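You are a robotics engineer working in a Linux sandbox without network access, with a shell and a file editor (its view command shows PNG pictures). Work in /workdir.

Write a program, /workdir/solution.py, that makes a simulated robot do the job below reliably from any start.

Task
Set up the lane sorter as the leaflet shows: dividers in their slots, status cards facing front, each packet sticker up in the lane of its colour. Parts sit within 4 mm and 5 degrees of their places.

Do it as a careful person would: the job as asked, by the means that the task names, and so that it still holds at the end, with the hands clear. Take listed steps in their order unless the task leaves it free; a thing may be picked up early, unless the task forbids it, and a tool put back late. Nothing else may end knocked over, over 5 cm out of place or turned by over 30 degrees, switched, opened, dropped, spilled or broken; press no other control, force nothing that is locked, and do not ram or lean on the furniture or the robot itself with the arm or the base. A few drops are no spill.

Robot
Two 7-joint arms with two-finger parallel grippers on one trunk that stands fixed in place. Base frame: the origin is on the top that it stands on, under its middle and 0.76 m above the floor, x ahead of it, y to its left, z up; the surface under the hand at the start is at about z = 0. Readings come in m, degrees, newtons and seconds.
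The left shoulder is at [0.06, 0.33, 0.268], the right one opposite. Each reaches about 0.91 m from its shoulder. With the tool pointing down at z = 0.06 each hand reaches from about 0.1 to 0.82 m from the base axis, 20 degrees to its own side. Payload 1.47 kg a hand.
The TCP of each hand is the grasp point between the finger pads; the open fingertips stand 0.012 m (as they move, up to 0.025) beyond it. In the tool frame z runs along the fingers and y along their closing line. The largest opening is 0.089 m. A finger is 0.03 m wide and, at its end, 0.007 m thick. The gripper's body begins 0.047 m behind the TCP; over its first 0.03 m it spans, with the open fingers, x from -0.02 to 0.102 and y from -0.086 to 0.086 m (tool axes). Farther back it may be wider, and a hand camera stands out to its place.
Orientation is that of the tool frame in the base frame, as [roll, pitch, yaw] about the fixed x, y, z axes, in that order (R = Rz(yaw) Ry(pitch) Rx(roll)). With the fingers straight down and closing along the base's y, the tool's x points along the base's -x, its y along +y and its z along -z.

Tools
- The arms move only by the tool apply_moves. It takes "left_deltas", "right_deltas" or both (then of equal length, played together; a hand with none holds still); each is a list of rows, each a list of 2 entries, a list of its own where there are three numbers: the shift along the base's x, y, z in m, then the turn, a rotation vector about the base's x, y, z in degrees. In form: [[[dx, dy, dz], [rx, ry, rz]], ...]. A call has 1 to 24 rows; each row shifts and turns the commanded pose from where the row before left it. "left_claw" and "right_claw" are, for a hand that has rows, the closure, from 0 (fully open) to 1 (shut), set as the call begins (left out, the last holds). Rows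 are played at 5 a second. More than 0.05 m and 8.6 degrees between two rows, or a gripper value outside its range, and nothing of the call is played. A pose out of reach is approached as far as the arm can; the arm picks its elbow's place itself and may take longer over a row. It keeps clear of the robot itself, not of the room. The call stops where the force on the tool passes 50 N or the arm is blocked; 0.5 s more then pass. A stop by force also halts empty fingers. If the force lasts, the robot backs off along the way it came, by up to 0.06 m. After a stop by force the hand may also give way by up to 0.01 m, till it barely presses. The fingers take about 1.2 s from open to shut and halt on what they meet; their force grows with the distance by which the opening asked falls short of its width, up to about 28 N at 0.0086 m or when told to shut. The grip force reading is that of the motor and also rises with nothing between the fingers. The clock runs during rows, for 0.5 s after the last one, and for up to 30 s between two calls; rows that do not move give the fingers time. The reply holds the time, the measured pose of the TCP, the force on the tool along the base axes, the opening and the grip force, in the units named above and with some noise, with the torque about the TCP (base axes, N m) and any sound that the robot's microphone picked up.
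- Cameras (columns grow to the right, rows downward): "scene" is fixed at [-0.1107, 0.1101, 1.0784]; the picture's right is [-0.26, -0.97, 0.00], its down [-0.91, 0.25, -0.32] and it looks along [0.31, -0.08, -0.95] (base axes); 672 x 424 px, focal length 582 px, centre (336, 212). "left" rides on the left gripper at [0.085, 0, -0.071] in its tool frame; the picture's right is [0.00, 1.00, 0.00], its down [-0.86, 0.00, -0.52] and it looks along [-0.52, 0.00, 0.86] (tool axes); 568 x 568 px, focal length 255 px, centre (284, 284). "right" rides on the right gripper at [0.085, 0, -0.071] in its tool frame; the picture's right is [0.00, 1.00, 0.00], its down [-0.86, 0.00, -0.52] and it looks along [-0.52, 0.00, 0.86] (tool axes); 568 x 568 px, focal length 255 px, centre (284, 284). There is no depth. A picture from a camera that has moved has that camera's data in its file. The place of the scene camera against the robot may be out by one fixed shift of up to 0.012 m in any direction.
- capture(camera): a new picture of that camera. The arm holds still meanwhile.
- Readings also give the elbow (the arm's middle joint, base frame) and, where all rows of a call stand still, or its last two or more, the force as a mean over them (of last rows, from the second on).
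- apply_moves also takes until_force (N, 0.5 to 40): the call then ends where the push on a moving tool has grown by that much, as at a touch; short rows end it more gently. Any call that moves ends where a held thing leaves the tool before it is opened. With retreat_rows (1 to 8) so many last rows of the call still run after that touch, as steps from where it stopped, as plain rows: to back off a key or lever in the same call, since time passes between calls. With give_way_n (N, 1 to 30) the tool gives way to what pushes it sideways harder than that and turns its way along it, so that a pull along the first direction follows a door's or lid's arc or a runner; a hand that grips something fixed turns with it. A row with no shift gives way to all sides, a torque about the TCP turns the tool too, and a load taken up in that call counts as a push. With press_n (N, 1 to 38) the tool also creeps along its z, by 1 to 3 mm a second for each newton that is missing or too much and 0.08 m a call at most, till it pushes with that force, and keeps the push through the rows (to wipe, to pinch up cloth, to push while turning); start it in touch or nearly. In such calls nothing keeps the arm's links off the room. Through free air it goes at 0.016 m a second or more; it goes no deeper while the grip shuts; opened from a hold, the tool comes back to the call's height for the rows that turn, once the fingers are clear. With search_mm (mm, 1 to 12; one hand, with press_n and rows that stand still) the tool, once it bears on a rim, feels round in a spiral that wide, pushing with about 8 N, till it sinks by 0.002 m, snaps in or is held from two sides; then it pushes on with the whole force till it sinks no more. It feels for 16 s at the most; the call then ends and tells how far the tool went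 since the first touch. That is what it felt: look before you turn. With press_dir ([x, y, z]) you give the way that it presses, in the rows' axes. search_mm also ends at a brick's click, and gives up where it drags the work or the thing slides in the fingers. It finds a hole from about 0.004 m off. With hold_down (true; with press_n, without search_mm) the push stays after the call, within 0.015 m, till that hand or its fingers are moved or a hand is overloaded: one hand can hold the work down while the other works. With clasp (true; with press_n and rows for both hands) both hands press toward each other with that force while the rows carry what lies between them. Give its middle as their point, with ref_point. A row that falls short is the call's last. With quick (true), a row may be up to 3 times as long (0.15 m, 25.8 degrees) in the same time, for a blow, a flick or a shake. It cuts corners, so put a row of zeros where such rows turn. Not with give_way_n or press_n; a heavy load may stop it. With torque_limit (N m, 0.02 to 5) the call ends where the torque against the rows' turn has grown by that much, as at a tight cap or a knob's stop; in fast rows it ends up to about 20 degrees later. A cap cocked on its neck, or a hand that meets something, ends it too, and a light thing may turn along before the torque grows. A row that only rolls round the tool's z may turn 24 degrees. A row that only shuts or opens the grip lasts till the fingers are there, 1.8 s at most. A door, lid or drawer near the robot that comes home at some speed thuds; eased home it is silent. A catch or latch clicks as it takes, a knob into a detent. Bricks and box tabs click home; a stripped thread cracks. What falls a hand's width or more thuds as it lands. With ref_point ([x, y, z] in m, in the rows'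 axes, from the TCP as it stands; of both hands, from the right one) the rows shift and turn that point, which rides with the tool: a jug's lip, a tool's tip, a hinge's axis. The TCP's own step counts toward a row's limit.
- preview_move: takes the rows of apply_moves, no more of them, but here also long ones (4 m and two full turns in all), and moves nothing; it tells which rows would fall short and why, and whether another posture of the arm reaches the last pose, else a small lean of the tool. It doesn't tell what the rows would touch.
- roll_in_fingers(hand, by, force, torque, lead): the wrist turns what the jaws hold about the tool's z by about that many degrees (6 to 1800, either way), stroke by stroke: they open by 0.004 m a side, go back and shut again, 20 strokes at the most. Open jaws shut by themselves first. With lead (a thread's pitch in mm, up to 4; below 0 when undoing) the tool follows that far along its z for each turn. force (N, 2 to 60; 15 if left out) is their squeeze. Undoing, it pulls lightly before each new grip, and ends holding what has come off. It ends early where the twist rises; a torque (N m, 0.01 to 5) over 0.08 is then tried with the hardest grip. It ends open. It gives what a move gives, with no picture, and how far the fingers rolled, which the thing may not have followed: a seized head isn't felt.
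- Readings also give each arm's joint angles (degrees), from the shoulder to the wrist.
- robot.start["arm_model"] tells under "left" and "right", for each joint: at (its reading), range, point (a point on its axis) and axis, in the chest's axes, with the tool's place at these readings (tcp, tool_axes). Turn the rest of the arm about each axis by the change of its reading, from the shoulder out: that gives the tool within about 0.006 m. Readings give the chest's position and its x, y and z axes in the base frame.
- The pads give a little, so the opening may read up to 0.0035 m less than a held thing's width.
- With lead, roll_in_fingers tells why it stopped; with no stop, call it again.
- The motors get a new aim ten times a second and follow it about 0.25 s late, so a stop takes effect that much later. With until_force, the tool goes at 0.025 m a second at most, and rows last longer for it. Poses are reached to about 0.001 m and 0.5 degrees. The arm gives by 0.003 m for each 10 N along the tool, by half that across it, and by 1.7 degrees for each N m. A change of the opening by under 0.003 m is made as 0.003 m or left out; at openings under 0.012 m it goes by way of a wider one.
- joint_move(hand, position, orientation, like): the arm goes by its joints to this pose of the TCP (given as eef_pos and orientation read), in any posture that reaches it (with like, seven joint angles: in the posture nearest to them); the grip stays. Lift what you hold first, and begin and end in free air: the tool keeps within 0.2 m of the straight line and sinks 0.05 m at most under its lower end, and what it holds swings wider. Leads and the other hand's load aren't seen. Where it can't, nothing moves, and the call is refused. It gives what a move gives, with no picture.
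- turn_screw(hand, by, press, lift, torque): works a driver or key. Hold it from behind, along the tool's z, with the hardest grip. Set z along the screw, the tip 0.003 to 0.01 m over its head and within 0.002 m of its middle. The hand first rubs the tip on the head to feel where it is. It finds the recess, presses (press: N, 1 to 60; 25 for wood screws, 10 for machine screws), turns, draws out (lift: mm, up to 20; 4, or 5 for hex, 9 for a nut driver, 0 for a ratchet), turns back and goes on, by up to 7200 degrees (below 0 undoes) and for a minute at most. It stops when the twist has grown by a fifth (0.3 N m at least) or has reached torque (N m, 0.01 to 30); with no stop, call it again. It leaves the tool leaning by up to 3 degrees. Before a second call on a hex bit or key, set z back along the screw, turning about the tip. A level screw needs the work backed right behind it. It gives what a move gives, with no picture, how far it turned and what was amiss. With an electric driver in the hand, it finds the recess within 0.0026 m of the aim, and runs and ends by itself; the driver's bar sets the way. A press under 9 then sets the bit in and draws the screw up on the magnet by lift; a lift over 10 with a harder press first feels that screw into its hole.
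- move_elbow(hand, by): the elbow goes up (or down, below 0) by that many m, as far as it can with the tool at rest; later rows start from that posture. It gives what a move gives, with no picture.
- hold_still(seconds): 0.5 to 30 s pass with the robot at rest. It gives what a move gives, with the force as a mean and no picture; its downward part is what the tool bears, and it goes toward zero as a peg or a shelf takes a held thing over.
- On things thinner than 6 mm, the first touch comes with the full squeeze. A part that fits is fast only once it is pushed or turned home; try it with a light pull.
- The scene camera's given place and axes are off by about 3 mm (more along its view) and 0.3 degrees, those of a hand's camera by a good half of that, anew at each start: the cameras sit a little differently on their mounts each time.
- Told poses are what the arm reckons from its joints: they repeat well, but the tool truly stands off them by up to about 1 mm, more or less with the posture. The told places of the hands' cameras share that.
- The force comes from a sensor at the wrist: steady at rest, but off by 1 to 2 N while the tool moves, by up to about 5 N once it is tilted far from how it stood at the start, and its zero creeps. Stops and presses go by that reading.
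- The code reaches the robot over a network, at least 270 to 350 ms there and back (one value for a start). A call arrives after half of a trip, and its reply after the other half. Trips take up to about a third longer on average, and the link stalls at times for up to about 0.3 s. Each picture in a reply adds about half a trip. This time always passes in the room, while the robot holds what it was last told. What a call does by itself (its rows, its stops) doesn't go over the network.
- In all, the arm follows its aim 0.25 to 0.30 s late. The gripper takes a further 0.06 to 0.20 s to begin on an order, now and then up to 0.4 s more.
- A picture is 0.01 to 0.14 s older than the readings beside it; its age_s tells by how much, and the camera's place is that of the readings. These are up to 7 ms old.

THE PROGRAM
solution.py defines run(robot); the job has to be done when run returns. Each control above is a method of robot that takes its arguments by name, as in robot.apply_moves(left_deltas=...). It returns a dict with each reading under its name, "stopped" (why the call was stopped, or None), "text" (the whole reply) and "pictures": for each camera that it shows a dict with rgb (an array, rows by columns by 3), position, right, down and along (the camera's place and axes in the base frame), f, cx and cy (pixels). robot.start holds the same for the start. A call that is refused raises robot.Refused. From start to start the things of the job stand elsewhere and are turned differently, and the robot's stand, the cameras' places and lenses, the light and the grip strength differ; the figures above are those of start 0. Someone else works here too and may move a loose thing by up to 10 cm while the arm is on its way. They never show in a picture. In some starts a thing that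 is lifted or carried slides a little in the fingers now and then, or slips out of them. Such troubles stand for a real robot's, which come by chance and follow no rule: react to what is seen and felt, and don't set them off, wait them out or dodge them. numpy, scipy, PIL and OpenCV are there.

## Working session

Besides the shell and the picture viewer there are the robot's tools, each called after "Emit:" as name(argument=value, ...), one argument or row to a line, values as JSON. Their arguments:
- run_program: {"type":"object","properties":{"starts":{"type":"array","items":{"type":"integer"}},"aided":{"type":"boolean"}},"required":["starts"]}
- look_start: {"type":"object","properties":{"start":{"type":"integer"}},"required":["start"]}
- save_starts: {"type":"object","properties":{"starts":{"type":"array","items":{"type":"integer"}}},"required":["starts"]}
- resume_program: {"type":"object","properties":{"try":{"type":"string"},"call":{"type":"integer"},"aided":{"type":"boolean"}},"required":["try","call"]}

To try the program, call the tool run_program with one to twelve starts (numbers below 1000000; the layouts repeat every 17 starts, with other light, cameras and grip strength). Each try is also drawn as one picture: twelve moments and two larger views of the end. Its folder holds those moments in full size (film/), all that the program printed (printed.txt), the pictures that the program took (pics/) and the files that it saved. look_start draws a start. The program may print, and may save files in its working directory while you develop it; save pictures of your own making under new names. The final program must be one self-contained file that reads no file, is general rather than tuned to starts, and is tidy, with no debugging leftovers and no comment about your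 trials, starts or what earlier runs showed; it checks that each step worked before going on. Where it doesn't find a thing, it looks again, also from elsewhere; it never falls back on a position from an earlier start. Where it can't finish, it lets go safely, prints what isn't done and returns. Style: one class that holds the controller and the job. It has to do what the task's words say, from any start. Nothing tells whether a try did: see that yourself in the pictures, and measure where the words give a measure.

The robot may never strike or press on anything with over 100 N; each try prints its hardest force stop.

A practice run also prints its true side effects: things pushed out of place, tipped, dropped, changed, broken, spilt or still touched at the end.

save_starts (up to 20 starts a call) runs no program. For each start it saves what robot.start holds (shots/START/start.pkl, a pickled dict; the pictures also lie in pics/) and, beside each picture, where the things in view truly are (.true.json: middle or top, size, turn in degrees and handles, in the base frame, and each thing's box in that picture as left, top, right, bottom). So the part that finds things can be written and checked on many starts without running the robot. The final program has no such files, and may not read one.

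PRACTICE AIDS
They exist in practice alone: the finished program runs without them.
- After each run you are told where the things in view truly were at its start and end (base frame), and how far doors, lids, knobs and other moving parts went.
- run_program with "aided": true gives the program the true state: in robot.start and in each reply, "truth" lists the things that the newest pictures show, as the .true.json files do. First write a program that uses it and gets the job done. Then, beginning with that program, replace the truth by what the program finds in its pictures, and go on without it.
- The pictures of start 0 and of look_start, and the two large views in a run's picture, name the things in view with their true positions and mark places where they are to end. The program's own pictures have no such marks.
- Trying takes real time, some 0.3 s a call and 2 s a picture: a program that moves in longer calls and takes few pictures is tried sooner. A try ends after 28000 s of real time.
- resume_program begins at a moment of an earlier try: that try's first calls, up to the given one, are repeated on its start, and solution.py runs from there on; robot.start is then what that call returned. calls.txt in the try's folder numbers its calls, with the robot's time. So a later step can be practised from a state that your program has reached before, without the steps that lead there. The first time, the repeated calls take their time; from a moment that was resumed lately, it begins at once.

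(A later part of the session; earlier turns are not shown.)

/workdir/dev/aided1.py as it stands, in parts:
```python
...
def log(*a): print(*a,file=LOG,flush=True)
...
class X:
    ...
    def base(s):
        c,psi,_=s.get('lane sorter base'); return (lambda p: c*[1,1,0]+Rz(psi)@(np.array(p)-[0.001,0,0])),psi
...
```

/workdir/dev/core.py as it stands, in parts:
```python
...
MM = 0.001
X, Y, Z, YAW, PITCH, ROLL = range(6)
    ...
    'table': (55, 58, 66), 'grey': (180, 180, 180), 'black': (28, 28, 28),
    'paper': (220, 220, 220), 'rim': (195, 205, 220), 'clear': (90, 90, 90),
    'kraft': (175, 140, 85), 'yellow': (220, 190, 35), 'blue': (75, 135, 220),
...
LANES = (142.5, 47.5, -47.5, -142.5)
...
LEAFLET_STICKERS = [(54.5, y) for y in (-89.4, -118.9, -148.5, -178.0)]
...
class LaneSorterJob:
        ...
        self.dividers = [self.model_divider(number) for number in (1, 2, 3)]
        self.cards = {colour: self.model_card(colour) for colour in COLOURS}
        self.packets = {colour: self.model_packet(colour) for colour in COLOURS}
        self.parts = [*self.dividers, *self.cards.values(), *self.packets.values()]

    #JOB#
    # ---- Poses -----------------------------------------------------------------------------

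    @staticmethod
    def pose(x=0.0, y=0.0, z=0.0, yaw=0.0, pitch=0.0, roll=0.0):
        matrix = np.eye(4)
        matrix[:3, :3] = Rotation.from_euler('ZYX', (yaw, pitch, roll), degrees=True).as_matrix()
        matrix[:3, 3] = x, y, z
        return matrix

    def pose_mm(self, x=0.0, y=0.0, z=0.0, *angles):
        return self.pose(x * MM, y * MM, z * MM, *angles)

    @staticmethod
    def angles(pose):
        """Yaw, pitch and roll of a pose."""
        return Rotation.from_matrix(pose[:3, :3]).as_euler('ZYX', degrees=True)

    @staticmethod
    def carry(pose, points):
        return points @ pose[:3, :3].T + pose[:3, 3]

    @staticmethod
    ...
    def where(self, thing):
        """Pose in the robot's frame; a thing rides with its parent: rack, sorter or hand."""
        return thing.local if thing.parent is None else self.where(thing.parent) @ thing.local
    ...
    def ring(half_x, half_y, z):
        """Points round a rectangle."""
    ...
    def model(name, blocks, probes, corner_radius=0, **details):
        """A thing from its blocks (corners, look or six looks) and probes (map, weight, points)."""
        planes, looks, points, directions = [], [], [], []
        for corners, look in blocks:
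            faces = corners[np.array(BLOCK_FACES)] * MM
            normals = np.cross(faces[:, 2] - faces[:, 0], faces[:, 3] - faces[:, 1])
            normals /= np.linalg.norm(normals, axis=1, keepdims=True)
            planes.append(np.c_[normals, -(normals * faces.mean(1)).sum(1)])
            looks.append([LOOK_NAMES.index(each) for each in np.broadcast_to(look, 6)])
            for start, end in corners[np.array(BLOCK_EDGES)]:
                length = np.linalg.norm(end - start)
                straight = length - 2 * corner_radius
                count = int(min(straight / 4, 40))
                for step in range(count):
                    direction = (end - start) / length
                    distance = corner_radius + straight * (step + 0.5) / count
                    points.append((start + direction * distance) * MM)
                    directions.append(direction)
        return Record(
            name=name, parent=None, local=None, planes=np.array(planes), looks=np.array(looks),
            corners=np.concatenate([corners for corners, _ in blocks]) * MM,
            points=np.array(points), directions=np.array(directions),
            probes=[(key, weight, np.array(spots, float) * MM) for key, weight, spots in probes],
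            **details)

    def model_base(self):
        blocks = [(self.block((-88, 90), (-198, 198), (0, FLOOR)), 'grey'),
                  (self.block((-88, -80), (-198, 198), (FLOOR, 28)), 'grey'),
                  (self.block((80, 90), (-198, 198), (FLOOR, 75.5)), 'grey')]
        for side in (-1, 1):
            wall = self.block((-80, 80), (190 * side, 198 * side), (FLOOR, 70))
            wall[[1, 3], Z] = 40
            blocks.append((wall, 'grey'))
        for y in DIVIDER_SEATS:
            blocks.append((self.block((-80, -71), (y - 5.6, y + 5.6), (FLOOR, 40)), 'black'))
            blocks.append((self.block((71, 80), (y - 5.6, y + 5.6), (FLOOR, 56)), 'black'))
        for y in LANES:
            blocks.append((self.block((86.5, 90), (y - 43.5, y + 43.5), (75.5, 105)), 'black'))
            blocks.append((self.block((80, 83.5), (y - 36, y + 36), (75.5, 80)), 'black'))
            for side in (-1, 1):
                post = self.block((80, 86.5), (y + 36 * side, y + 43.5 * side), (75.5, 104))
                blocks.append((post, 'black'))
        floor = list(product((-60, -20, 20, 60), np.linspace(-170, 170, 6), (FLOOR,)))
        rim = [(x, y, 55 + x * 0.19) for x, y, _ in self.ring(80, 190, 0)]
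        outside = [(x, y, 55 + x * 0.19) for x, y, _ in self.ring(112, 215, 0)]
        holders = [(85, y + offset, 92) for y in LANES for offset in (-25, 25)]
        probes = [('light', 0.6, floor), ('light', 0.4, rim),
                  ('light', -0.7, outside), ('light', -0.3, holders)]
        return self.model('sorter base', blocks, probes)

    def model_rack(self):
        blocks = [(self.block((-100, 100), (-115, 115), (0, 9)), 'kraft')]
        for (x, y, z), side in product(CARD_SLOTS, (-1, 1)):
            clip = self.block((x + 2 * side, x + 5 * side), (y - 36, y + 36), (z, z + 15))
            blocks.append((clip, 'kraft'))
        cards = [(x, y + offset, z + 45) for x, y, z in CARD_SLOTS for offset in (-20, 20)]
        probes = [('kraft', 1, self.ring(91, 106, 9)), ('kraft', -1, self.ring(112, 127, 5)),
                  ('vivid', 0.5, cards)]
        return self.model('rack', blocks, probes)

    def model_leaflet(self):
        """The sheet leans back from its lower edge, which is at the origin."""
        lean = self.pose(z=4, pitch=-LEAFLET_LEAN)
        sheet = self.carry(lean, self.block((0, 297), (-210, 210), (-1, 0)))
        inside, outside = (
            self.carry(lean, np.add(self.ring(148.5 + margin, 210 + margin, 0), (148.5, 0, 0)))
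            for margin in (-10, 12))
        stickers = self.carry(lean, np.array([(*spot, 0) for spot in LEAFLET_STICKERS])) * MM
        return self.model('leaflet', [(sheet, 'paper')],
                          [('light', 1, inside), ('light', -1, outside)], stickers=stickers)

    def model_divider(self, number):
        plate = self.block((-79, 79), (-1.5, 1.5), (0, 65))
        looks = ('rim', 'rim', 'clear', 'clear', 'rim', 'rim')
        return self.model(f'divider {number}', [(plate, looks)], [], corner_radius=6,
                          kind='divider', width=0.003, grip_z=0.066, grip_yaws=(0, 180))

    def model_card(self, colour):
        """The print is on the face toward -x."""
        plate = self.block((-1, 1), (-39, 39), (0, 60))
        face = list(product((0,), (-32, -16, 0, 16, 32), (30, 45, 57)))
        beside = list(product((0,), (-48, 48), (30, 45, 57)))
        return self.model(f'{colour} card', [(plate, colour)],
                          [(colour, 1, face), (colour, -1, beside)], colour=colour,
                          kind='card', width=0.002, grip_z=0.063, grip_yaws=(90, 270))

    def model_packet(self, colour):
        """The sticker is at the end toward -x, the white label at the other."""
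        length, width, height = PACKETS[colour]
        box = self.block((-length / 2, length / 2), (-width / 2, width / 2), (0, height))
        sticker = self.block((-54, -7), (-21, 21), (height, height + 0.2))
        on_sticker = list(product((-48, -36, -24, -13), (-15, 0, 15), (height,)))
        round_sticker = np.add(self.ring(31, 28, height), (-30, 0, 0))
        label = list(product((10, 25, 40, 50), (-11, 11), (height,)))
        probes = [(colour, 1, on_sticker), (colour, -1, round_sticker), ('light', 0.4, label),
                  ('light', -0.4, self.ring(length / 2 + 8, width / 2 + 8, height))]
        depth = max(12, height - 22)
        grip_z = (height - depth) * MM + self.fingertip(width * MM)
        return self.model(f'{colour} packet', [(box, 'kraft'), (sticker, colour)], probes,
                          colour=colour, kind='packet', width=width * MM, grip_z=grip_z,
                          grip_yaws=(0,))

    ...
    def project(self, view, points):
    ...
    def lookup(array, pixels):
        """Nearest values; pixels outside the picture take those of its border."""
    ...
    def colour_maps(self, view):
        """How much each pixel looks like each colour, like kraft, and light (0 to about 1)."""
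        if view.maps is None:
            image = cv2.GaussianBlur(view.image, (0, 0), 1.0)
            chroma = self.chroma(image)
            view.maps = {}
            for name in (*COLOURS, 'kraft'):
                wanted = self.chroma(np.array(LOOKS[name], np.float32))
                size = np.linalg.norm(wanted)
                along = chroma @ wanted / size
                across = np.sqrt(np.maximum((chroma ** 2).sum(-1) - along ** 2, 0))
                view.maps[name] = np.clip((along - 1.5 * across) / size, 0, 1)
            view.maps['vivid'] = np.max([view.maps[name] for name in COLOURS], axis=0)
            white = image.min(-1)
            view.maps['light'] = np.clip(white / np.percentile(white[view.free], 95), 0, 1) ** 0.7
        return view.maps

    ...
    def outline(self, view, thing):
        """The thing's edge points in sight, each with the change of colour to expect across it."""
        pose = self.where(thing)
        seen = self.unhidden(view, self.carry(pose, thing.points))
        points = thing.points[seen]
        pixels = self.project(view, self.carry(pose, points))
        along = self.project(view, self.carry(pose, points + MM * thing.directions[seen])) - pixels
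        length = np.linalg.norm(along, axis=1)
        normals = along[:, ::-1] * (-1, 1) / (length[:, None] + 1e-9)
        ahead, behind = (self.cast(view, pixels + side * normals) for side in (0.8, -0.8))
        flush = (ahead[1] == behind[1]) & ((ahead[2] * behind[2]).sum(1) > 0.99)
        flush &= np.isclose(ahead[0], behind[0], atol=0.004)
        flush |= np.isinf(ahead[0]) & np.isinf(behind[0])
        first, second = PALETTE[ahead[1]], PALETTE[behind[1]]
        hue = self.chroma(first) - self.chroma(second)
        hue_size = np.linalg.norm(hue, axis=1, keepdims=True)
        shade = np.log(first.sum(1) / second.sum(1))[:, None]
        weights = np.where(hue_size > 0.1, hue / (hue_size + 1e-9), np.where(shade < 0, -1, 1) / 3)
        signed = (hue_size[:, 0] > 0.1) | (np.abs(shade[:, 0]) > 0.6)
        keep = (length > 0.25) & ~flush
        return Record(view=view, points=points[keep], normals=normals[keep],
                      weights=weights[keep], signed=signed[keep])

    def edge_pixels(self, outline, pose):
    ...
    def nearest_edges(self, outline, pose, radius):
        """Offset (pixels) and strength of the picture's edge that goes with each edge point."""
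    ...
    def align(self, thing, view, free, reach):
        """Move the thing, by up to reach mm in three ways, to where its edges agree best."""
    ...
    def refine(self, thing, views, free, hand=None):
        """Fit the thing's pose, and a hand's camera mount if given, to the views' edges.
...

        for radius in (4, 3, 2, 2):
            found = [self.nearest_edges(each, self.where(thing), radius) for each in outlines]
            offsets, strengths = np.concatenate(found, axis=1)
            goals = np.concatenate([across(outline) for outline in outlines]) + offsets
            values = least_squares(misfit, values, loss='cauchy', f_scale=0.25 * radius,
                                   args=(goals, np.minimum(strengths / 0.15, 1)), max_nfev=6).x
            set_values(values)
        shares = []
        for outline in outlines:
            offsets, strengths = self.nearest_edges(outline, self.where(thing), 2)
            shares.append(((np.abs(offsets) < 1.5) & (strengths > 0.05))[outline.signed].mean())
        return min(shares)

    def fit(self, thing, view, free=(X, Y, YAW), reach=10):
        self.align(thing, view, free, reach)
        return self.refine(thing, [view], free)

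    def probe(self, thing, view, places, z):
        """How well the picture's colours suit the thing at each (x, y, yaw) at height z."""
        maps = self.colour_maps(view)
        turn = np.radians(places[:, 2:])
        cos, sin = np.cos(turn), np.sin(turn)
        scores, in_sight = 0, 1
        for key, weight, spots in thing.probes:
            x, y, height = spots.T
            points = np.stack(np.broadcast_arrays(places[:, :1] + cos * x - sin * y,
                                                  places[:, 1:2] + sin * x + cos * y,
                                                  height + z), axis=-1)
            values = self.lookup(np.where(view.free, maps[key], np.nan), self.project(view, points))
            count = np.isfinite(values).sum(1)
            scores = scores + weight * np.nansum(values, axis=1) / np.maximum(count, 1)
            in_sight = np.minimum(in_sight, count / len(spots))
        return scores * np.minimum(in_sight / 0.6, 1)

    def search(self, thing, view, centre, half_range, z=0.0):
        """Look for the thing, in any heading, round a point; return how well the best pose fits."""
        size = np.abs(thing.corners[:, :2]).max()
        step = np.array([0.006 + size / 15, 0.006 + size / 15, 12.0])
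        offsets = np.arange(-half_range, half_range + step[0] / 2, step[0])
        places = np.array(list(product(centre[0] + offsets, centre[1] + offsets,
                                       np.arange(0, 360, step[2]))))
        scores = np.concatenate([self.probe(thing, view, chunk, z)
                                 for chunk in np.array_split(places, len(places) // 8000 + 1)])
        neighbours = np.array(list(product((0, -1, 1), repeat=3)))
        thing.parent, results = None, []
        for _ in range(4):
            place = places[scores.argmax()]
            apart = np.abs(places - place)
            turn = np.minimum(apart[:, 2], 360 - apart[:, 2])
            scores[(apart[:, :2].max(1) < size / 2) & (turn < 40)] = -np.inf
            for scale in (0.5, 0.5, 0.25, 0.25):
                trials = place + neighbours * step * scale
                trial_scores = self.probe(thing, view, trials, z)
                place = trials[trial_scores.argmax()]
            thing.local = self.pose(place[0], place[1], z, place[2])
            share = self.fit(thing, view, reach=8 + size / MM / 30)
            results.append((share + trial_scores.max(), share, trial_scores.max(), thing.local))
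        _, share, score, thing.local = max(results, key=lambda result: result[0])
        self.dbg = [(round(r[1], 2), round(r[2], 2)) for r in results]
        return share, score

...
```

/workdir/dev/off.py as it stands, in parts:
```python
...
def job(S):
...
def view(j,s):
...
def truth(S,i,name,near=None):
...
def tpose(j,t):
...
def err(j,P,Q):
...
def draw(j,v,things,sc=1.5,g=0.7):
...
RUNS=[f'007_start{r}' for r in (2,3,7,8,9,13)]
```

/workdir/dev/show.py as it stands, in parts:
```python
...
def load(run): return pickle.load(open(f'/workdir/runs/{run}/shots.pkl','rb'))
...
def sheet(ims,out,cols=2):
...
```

View /workdir/view/a.png

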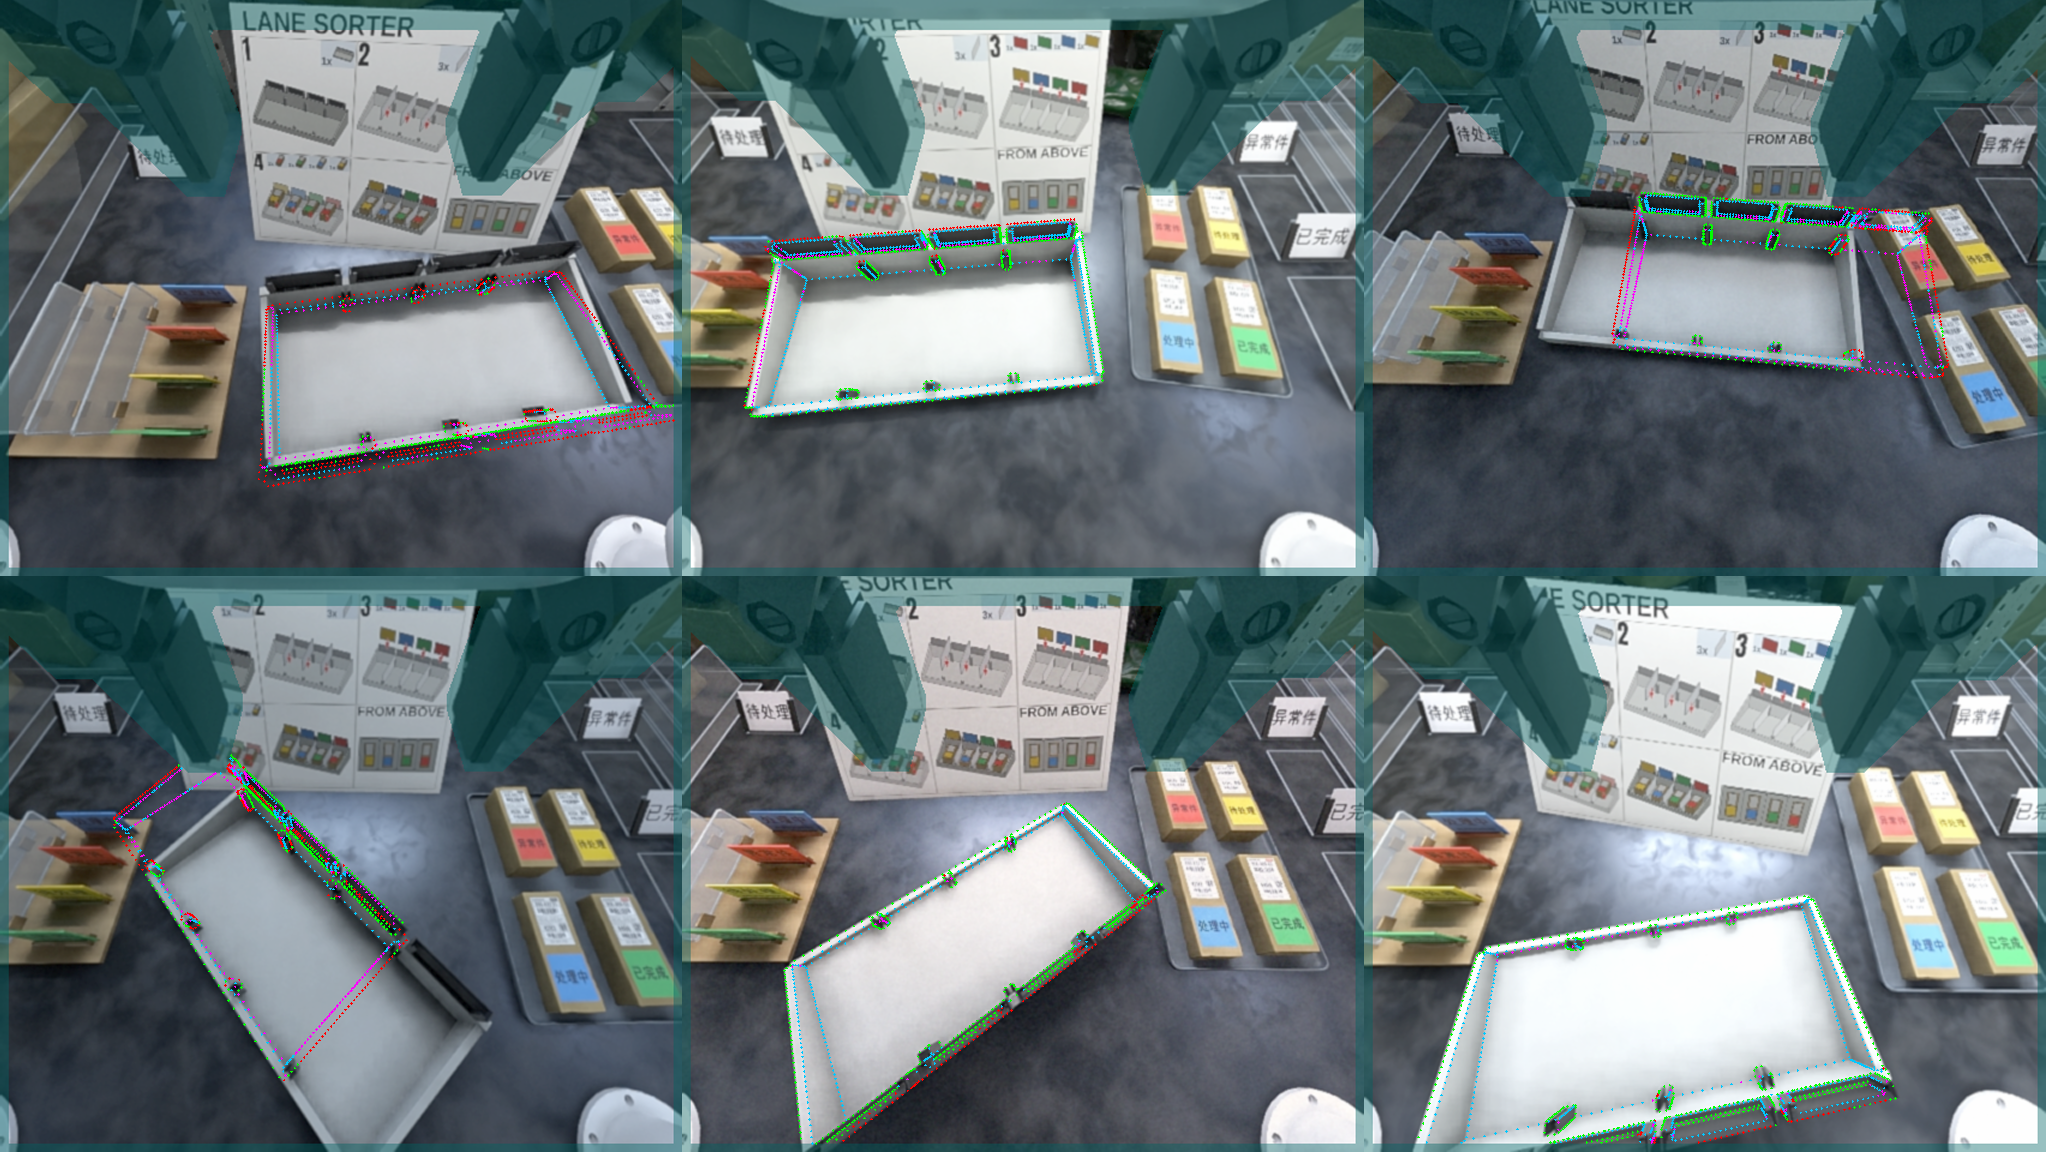

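```bash
cd /workdir && python3 - <<'E'
import re
s=open('dev/core.py').read()
s=s.replace("'clear': (90, 90, 90)","'clear': (70, 70, 70)").replace("(np.abs(shade[:, 0]) > 0.6)","(np.abs(shade[:, 0]) > 0.9)")
s=s.replace("""        return Record(view=view, points=points[keep], normals=normals[keep],
                      weights=weights[keep], signed=signed[keep])""","""        return Record(view=view, points=points[keep], normals=normals[keep],
                      weights=weights[keep], signed=signed[keep],
                      axis=np.abs(thing.directions[seen][keep]).argmax(1))""")
s=s.replace("""        shares = []
        for outline in outlines:
            offsets, strengths = self.nearest_edges(outline, self.where(thing), 2)
            shares.append(((np.abs(offsets) < 1.5) & (strengths > 0.05))[outline.signed].mean())
        return min(shares)

    def fit(self, thing, view, free=(X, Y, YAW), reach=10):
        self.align(thing, view, free, reach)
""","""        return min(self.agreement(outline, self.where(thing)) for outline in outlines)

    def agreement(self, outline, pose):
        \"\"\"Share of the clear-cut edge points that lie on an edge, each direction counting alike.\"\"\"
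        offsets, strengths = self.nearest_edges(outline, pose, 2)
        met = (np.abs(offsets) < 1.5) & (strengths > 0.05)
        overall = met[outline.signed].mean()
        groups = [met[outline.signed & (outline.axis == axis)] for axis in (X, Y, Z)]
        return min((group.sum() + 12 * overall) / (len(group) + 12) for group in groups)

    def fit(self, thing, view, free=(X, Y, YAW), reach=10):
        if reach > 12:
            self.align(thing, view, free, reach)
        self.align(thing, view, free, min(reach, 10))
""")
s=s.replace("step = np.array([0.006 + size / 15, 0.006 + size / 15, 12.0])","step = np.array([0.007 + size / 30, 0.007 + size / 30, 8.0])")
s=s.replace("reach=8 + size / MM / 30","reach=8 + size / MM / 14")
s=s.replace("for _ in range(4):\n            place","for _ in range(5):\n            place")
s=s.replace("self.dbg = [(round(r[1], 2), round(r[2], 2)) for r in results]","self.dbg = np.array([r[1:3] for r in results]).T.round(2).tolist()")
s=s.replace("self.ring(112, 215, 0)","self.ring(106, 212, 0)")
open('dev/core.py','w').write(s)
E
cat > /tmp/t1.py <<'E'
import sys; sys.path.insert(0,'/workdir/dev')
from off import *
ims=[]
for r in RUNS:
    S=load(r)
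    for i in (0,2,4,7):
        j=job(S); v=view(j,S[i]); t=time.time()
        sh=j.search(j.base,v,(0.28,0),0.24); T=tpose(j,truth(S,0,'lane sorter base'))
        print(r,i,j.dbg,err(j,j.base.local,T)[[0,1,3]],round(time.time()-t,1),j.probe(j.base,v,np.array([[*T[:2,3],j.angles(T)[0]]]),0))
        if i==0: ims.append(draw(j,v,[j.base],1.2))
sheet(ims,'/workdir/view/a.png',3)
E
python3 /tmp/t1.py
```

```text
007_start2 0 [[0.86, 0.16, 0.23, 0.11, 0.22], [0.5, 0.38, 0.32, 0.29, 0.26]] [-1.5 -0.1  0.4] 1.2 [0.36]
007_start2 2 [[0.1, 0.12, 0.15, 0.05, 0.21], [0.35, 0.29, 0.23, 0.2, 0.21]] [-47.7   4.8   0.6] 0.9 [0.22]
007_start2 4 [[0.68, 0.1, 0.15, 0.13, 0.13], [0.34, 0.28, 0.21, 0.25, 0.24]] [-2.   0.2  0.4] 1.3 [0.24]
007_start2 7 [[0.54, 0.05, 0.15, 0.09, 0.18], [0.45, 0.43, 0.35, 0.32, 0.3]] [ 0.8  0.8 -0.1] 1.0 [0.41]
007_start3 0 [[0.83, 0.21, 0.25, 0.13, 0.14], [0.52, 0.36, 0.36, 0.33, 0.33]] [-0.2  2.3 -0.1] 1.3 [0.43]
007_start3 2 [[0.4, 0.21, 0.29, 0.38, 0.08], [0.54, 0.39, 0.41, 0.38, 0.29]] [1.  1.1 0.2] 1.2 [0.49]
007_start3 4 [[0.52, 0.06, 0.09, 0.18, 0.15], [0.43, 0.42, 0.37, 0.33, 0.29]] [-0.2 -0.8 -0.1] 1.2 [0.41]
007_start3 7 [[0.77, 0.28, 0.33, 0.1, 0.1], [0.55, 0.45, 0.36, 0.31, 0.28]] [ 1.7 -0.7 -0.2] 1.1 [0.48]
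007_start7 0 [[0.94, 0.3, 0.32, 0.1, 0.27], [0.53, 0.39, 0.36, 0.3, 0.33]] [-0.5  2.4 -0.1] 2.1 [0.47]
007_start7 2 [[0.94, 0.33, 0.1, 0.29, 0.3], [0.57, 0.4, 0.39, 0.38, 0.3]] [ 0.3  1.9 -0.2] 1.1 [0.47]
007_start7 4 [[0.1, 0.03, 0.76, 0.29, 0.15], [0.44, 0.4, 0.41, 0.34, 0.32]] [-1.   1.2 -0.1] 1.3 [0.33]
007_start7 7 [[0.22, 0.71, 0.24, 0.08, 0.09], [0.42, 0.41, 0.38, 0.35, 0.33]] [-0.2  0.6  0.3] 1.3 [0.42]
007_start8 0 [[0.32, 0.8, 0.07, 0.2, 0.09], [0.43, 0.43, 0.32, 0.34, 0.29]] [-3.1  1.2  0. ] 1.3 [0.39]
007_start8 2 [[0.16, 0.24, 0.23, 0.29, 0.08], [0.54, 0.4, 0.38, 0.37, 0.29]] [ -2.2 -41.4  -0.1] 1.2 [0.46]
007_start8 4 [[0.14, 0.11, 0.53, 0.02, 0.11], [0.45, 0.4, 0.48, 0.32, 0.29]] [ 2.9 -2.3 -0.7] 1.1 [0.47]
007_start8 7 [[0.09, 0.11, 0.1, 0.09, 0.08], [0.45, 0.39, 0.38, 0.3, 0.31]] [-18.9  36.5 179.6] 1.1 [0.41]
007_start9 0 [[0.9, 0.15, 0.17, 0.23, 0.16], [0.48, 0.39, 0.27, 0.28, 0.29]] [-1.3 -2.4  0.4] 0.9 [0.44]
007_start9 2 [[0.87, 0.12, 0.17, 0.12, 0.13], [0.5, 0.4, 0.33, 0.32, 0.32]] [-2.3 -1.7  0.4] 1.2 [0.45]
007_start9 4 [[0.96, 0.09, 0.08, 0.13, 0.05], [0.59, 0.46, 0.4, 0.43, 0.41]] [2.1 1.3 0.4] 1.1 [0.56]
007_start9 7 [[0.9, 0.23, 0.11, 0.08, 0.16], [0.55, 0.47, 0.39, 0.35, 0.33]] [-1.4  0.3  0.5] 1.0 [0.53]
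007_start13 0 [[0.2, 0.9, 0.12, 0.19, 0.1], [0.43, 0.51, 0.3, 0.28, 0.29]] [ 4.   0.2 -0. ] 1.0 [0.48]
007_start13 2 [[0.78, 0.08, 0.08, 0.07, 0.17], [0.5, 0.37, 0.33, 0.33, 0.3]] [ 2.2 -1.7 -0. ] 1.1 [0.5]
007_start13 4 [[0.91, 0.13, 0.11, 0.09, 0.16], [0.6, 0.48, 0.4, 0.38, 0.41]] [ 0.2  2.9 -0.1] 1.2 [0.57]
007_start13 7 [[0.22, 0.11, 0.13, 0.05, 0.09], [0.49, 0.39, 0.46, 0.36, 0.3]] [-1.9 45.6 -0.3] 1.2 [0.46]
```

```bash
cd /workdir && python3 - <<'E'
import re
s=open('dev/core.py').read()
def sub(a,b,new):
    global s
    i=s.index(a); k=s.index(b,i); s=s[:i]+new+s[k:]
sub("    @staticmethod\n    def ring","    @staticmethod\n    def model(",'''    @staticmethod
    def fence(xs, ys, z, margin):
        """Pairs of points, just inside and just outside a rectangle's sides."""
        steps = (np.arange(8) + 1) / 9
        pairs = []
        for step, side in product(steps, (0, 1)):
            inward = margin * np.array((1, -1)) * (1 - 2 * side)
            pairs.append([(xs[side] + d, np.interp(step, (0, 1), ys), z) for d in inward])
            pairs.append([(np.interp(step, (0, 1), xs), ys[side] + d, z) for d in inward])
        return np.array(pairs)

''')
s=s.replace('''"""A thing from its blocks (corners, look or six looks) and probes (map, weight, points)."""''','''"""A thing made of blocks (corners, look or six looks), with probes to find it by.

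        A probe is a colour map's name, a weight, and pairs of points of which the first
        is higher in that map than the second.
        """''')
s=s.replace("probes=[(key, weight, np.array(spots, float) * MM) for key, weight, spots in probes]","probes=[(key, weight, np.array(pairs, float) * MM) for key, weight, pairs in probes]")
sub("        floor = list(product((-60","        return self.model('sorter base'",'''        walls = self.fence((-88, 86), (-198, 198), 0, 12)
        walls[..., Z] = np.interp(walls[..., X], (-76, -60, 74), (28, 44, 74))
        holders = [((55, y + d, 50), (86, y + d, 92)) for y in LANES for d in (-25, 25)]
        ribs = [((x, y + d, z), (x, y, z))
                for y in DIVIDER_SEATS for d in (-25, 25) for x, z in ((-75, 36), (75, 48))]
        probes = [('light', 0.65, walls), ('light', 0.2, holders), ('light', 0.15, ribs)]
''')
sub("        cards = [(x, y + offset","        return self.model('rack'",'''        cards = [((x, y + d, z + 45), (x, d - y, z + 45))
                 for x, y, z in CARD_SLOTS for d in (-20, 20)]
        probes = [('kraft', 0.7, self.fence((-100, 100), (-115, 115), 9, 10)),
                  ('vivid', 0.3, cards)]
''')
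sub("        inside, outside = (\n","    def model_divider",'''        border = self.carry(lean, self.fence((0, 297), (-210, 210), 0, 14))
        stickers = self.carry(lean, np.array([(*spot, 0) for spot in LEAFLET_STICKERS])) * MM
        return self.model('leaflet', [(sheet, 'paper')], [('light', 1, border)], stickers=stickers)

''')
sub("        face = list(product((0,)","        return self.model(f'{colour} card'",'''        border = self.fence((-39, 39), (15, 60), 0, 8)[..., (Z, X, Y)]
''')
s=s.replace("""[(plate, colour)],
                          [(colour, 1, face), (colour, -1, beside)], colour=colour,
                          kind='card', width=0.002, grip_z=0.063, grip_yaws=(90, 270))""","""[(plate, colour)], [(colour, 1, border)],
                          colour=colour, kind='card', width=0.002, grip_z=0.063,
                          grip_yaws=(90, 270))""")
sub("        on_sticker = ","        depth = max(12",'''        label = [((x, 10 * side, height), (x, 34 * side, height))
                 for x in (10, 25, 40, 52) for side in (-1, 1)]
        probes = [(colour, 0.75, self.fence((-54, -7), (-21, 21), height, 6)),
                  ('light', 0.25, label)]
''')
sub("            white = image.min(-1)","        return view.maps",'''            view.maps['light'] = 0.5 * np.log(image.min(-1) + 15)
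            for values in view.maps.values():
                values[~view.free] = np.nan
''')
sub("        scores, in_sight = 0, 1","    def search",'''        scores = 0
        for key, weight, pairs in thing.probes:
            x, y, height = pairs.reshape(-1, 3).T
            points = np.stack(np.broadcast_arrays(places[:, :1] + cos * x - sin * y,
                                                  places[:, 1:2] + sin * x + cos * y,
                                                  height + z), axis=-1)
            values = self.lookup(maps[key], self.project(view, points))
            contrast = np.tanh(3 * (values[:, ::2] - values[:, 1::2]))
            count = len(pairs) - 0.6 * np.isnan(contrast).sum(1)
            scores = scores + weight * np.nansum(contrast, axis=1) / count
        return scores

''')
open('dev/core.py','w').write(s)
E
python3 /tmp/t1.py
```

```text
007_start2 0 [[0.86, 0.3, 0.23, 0.2, 0.04], [0.78, 0.53, 0.46, 0.41, 0.38]] [-1.5 -0.1  0.4] 1.0 [0.73]
007_start2 2 [[0.56, 0.05, 0.15, 0.05, 0.19], [0.61, 0.38, 0.35, 0.34, 0.31]] [-1.9 -0.3  0.5] 0.8 [0.53]
007_start2 4 [[0.67, 0.08, 0.21, 0.09, 0.29], [0.66, 0.38, 0.34, 0.33, 0.39]] [-2.   0.2  0.4] 0.9 [0.59]
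007_start2 7 [[0.14, 0.54, 0.2, 0.16, 0.31], [0.64, 0.6, 0.37, 0.38, 0.36]] [ 0.8  0.8 -0.1] 1.0 [0.59]
007_start3 0 [[0.83, 0.19, 0.22, 0.11, 0.17], [0.82, 0.53, 0.48, 0.48, 0.41]] [-0.2  2.3 -0.1] 1.2 [0.75]
007_start3 2 [[0.4, 0.29, 0.28, 0.1, 0.06], [0.81, 0.47, 0.43, 0.41, 0.4]] [1.  1.1 0.2] 0.9 [0.79]
007_start3 4 [[0.53, 0.01, 0.13, 0.05, 0.01], [0.65, 0.56, 0.37, 0.37, 0.35]] [-0.2 -0.7 -0.1] 1.1 [0.49]
007_start3 7 [[0.78, 0.26, 0.14, 0.09, 0.06], [0.76, 0.45, 0.47, 0.39, 0.39]] [ 1.7 -0.7 -0.2] 1.0 [0.75]
007_start7 0 [[0.94, 0.3, 0.22, 0.32, 0.17], [0.82, 0.53, 0.46, 0.44, 0.38]] [-0.5  2.4 -0.1] 1.0 [0.77]
007_start7 2 [[0.94, 0.25, 0.23, 0.32, 0.18], [0.81, 0.44, 0.41, 0.38, 0.43]] [ 0.3  1.9 -0.2] 1.1 [0.72]
007_start7 4 [[0.76, 0.14, 0.18, 0.08, 0.09], [0.69, 0.41, 0.36, 0.38, 0.32]] [-1.   1.2 -0.1] 0.9 [0.55]
007_start7 7 [[0.71, 0.05, 0.21, 0.09, 0.13], [0.59, 0.4, 0.4, 0.35, 0.35]] [-0.2  0.6  0.3] 0.9 [0.46]
007_start8 0 [[0.8, 0.32, 0.12, 0.14, 0.13], [0.72, 0.61, 0.35, 0.35, 0.36]] [-3.2  1.2  0. ] 1.0 [0.56]
007_start8 2 [[0.57, 0.25, 0.05, 0.09, 0.13], [0.78, 0.51, 0.37, 0.45, 0.38]] [-2.1  0.9 -0.1] 0.9 [0.68]
007_start8 4 [[0.52, 0.13, 0.08, 0.11, 0.07], [0.71, 0.38, 0.36, 0.38, 0.37]] [ 3.9 -2.7 -0.1] 1.0 [0.67]
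007_start8 7 [[0.42, 0.06, 0.1, 0.15, 0.19], [0.75, 0.45, 0.39, 0.35, 0.36]] [-1.1  0.8 -0.4] 1.0 [0.58]
007_start9 0 [[0.9, 0.14, 0.14, 0.11, 0.13], [0.71, 0.58, 0.43, 0.37, 0.42]] [-1.3 -2.4  0.4] 1.0 [0.68]
007_start9 2 [[0.14, 0.87, 0.11, 0.15, 0.1], [0.53, 0.59, 0.37, 0.38, 0.37]] [-2.3 -1.7  0.4] 1.0 [0.55]
007_start9 4 [[0.96, 0.09, 0.17, 0.11, 0.21], [0.77, 0.49, 0.42, 0.4, 0.41]] [2.1 1.3 0.4] 1.0 [0.7]
007_start9 7 [[0.89, 0.22, 0.12, 0.14, 0.13], [0.76, 0.6, 0.45, 0.37, 0.37]] [-1.4  0.3  0.5] 1.0 [0.67]
007_start13 0 [[0.91, 0.25, 0.12, 0.18, 0.16], [0.7, 0.66, 0.41, 0.39, 0.39]] [ 4.   0.1 -0. ] 1.0 [0.62]
007_start13 2 [[0.79, 0.06, 0.06, 0.04, 0.14], [0.63, 0.49, 0.34, 0.32, 0.4]] [ 2.2 -1.7 -0. ] 1.0 [0.52]
007_start13 4 [[0.91, 0.19, 0.18, 0.07, 0.14], [0.77, 0.48, 0.43, 0.45, 0.43]] [ 0.2  2.9 -0.1] 1.0 [0.64]
007_start13 7 [[0.42, 0.16, 0.07, 0.31, 0.03], [0.69, 0.47, 0.43, 0.49, 0.39]] [-2.  -1.6 -0.3] 1.0 [0.52]
```

```bash
cd /workdir && cat > /tmp/t2.py <<'E'
import sys; sys.path.insert(0,'/workdir/dev')
from off import *
ims=[]
for r in RUNS:
    S=load(r); j=job(S); T=tpose(j,truth(S,0,'lane sorter base'))
    j.search(j.base,view(j,S[0]),(0.28,0),0.24)
    for h,ids in ((j.right,(2,3,4)),(j.left,(6,7,8))):
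        vs=[view(j,S[i]) for i in ids]; t=time.time()
        a=j.refine(j.base,vs,(X,Y,YAW),h); m1=h.mount.copy(); a2=j.refine(j.base,vs,(X,Y,YAW),h)
        P=j.base.local; g=[]
        for v in vs:
            o=j.outline(v,j.base); off,st=j.nearest_edges(o,P,2); met=(np.abs(off)<1.5)&(st>0.05)
            g.append([round(float(met[o.signed&(o.axis==a)].mean()),2) for a in range(3)])
        print(r,h.side[0],round(a2,2),h.mount,np.abs(m1-h.mount).max().round(2),err(j,P,T)[[0,1,3]],round(time.time()-t,1),g)
        if r[-1] in '38' and r[-2]=='t' and h is j.right: ims+=[draw(j,v,[j.base],1.2) for v in vs]
sheet(ims,'/workdir/view/a.png',3)
E
python3 /tmp/t2.py
```

```text
007_start2 r 0.69 [ 1.32  2.44  3.63  0.08  0.46 -0.  ] 0.13 [3.8 1.9 0.5] 0.3 [[0.99, 0.69, 0.85], [0.99, 0.73, 0.9], [0.99, 0.74, 0.86]]
007_start2 l 0.61 [ 0.28 -1.65  2.21  0.08  0.04 -0.07] 0.4 [ 0.4  0.  -0.1] 0.2 [[1.0, 0.99, 0.92], [0.97, 0.67, 0.79], [0.88, 0.61, 0.78]]
007_start3 r 0.7 [-2.19  1.53 -2.03  0.   -0.01 -0.06] 0.02 [ 0.7 -0.1 -0.1] 0.3 [[1.0, 1.0, 0.94], [0.96, 0.69, 0.94], [0.92, 0.8, 0.99]]
007_start3 l 0.94 [ 0.04  0.6  -3.75 -0.05 -0.33  0.31] 0.29 [ 0.2 -2.8 -0.3] 0.3 [[1.0, 0.99, 0.94], [1.0, 0.99, 0.95], [1.0, 0.98, 0.95]]
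007_start7 r 0.73 [-0.   -1.41 -0.76 -0.12 -0.05 -0.23] 0.02 [-0.2  1.5 -0. ] 0.2 [[0.99, 1.0, 0.94], [0.97, 0.75, 0.9], [0.93, 0.73, 0.9]]
007_start7 l 0.71 [-0.12 -1.15  0.02  0.06  0.06 -0.09] 0.03 [-0.   0.1  0.2] 0.2 [[0.99, 1.0, 0.86], [0.97, 0.7, 0.94], [0.91, 0.73, 0.99]]
007_start8 r 0.41 [-0.24 -0.96 -2.62  0.02 -0.34 -0.44] 0.07 [-1.6  0.2 -0.2] 0.3 [[0.97, 1.0, 0.88], [0.88, 0.44, 0.41], [0.92, 0.5, 0.61]]
007_start8 l 0.43 [ 1.43 -0.93  0.78 -0.01 -0.01  0.03] 0.33 [-0.6 -0.3 -0.4] 0.2 [[0.97, 0.82, 0.84], [0.93, 0.44, 0.93], [0.94, 0.7, 0.77]]
007_start9 r 0.88 [-2.54  0.58 -0.14  0.04 -0.03  0.03] 0.08 [-0.1 -0.2  0.4] 0.2 [[0.96, 0.95, 0.88], [0.96, 1.0, 1.0], [0.96, 0.99, 0.97]]
007_start9 l 0.86 [0.17 1.14 1.33 0.02 0.04 0.05] 0.02 [-1.2 -1.1  0.4] 0.3 [[1.0, 0.86, 0.93], [0.96, 0.97, 0.89], [0.97, 1.0, 1.0]]
007_start13 r 0.84 [-1.14 -0.31  2.17  0.2   0.06 -0.2 ] 0.08 [ 1.3  0.6 -0.2] 0.3 [[0.96, 0.83, 0.95], [0.95, 0.99, 0.96], [0.94, 0.99, 0.97]]
007_start13 l 0.5 [ 2.91 -0.33 -2.62 -0.01 -0.08 -0.2 ] 0.04 [ 0.7  0.3 -0.3] 0.2 [[0.99, 0.49, 0.92], [0.81, 0.92, 0.94], [0.95, 0.98, 0.99]]
```

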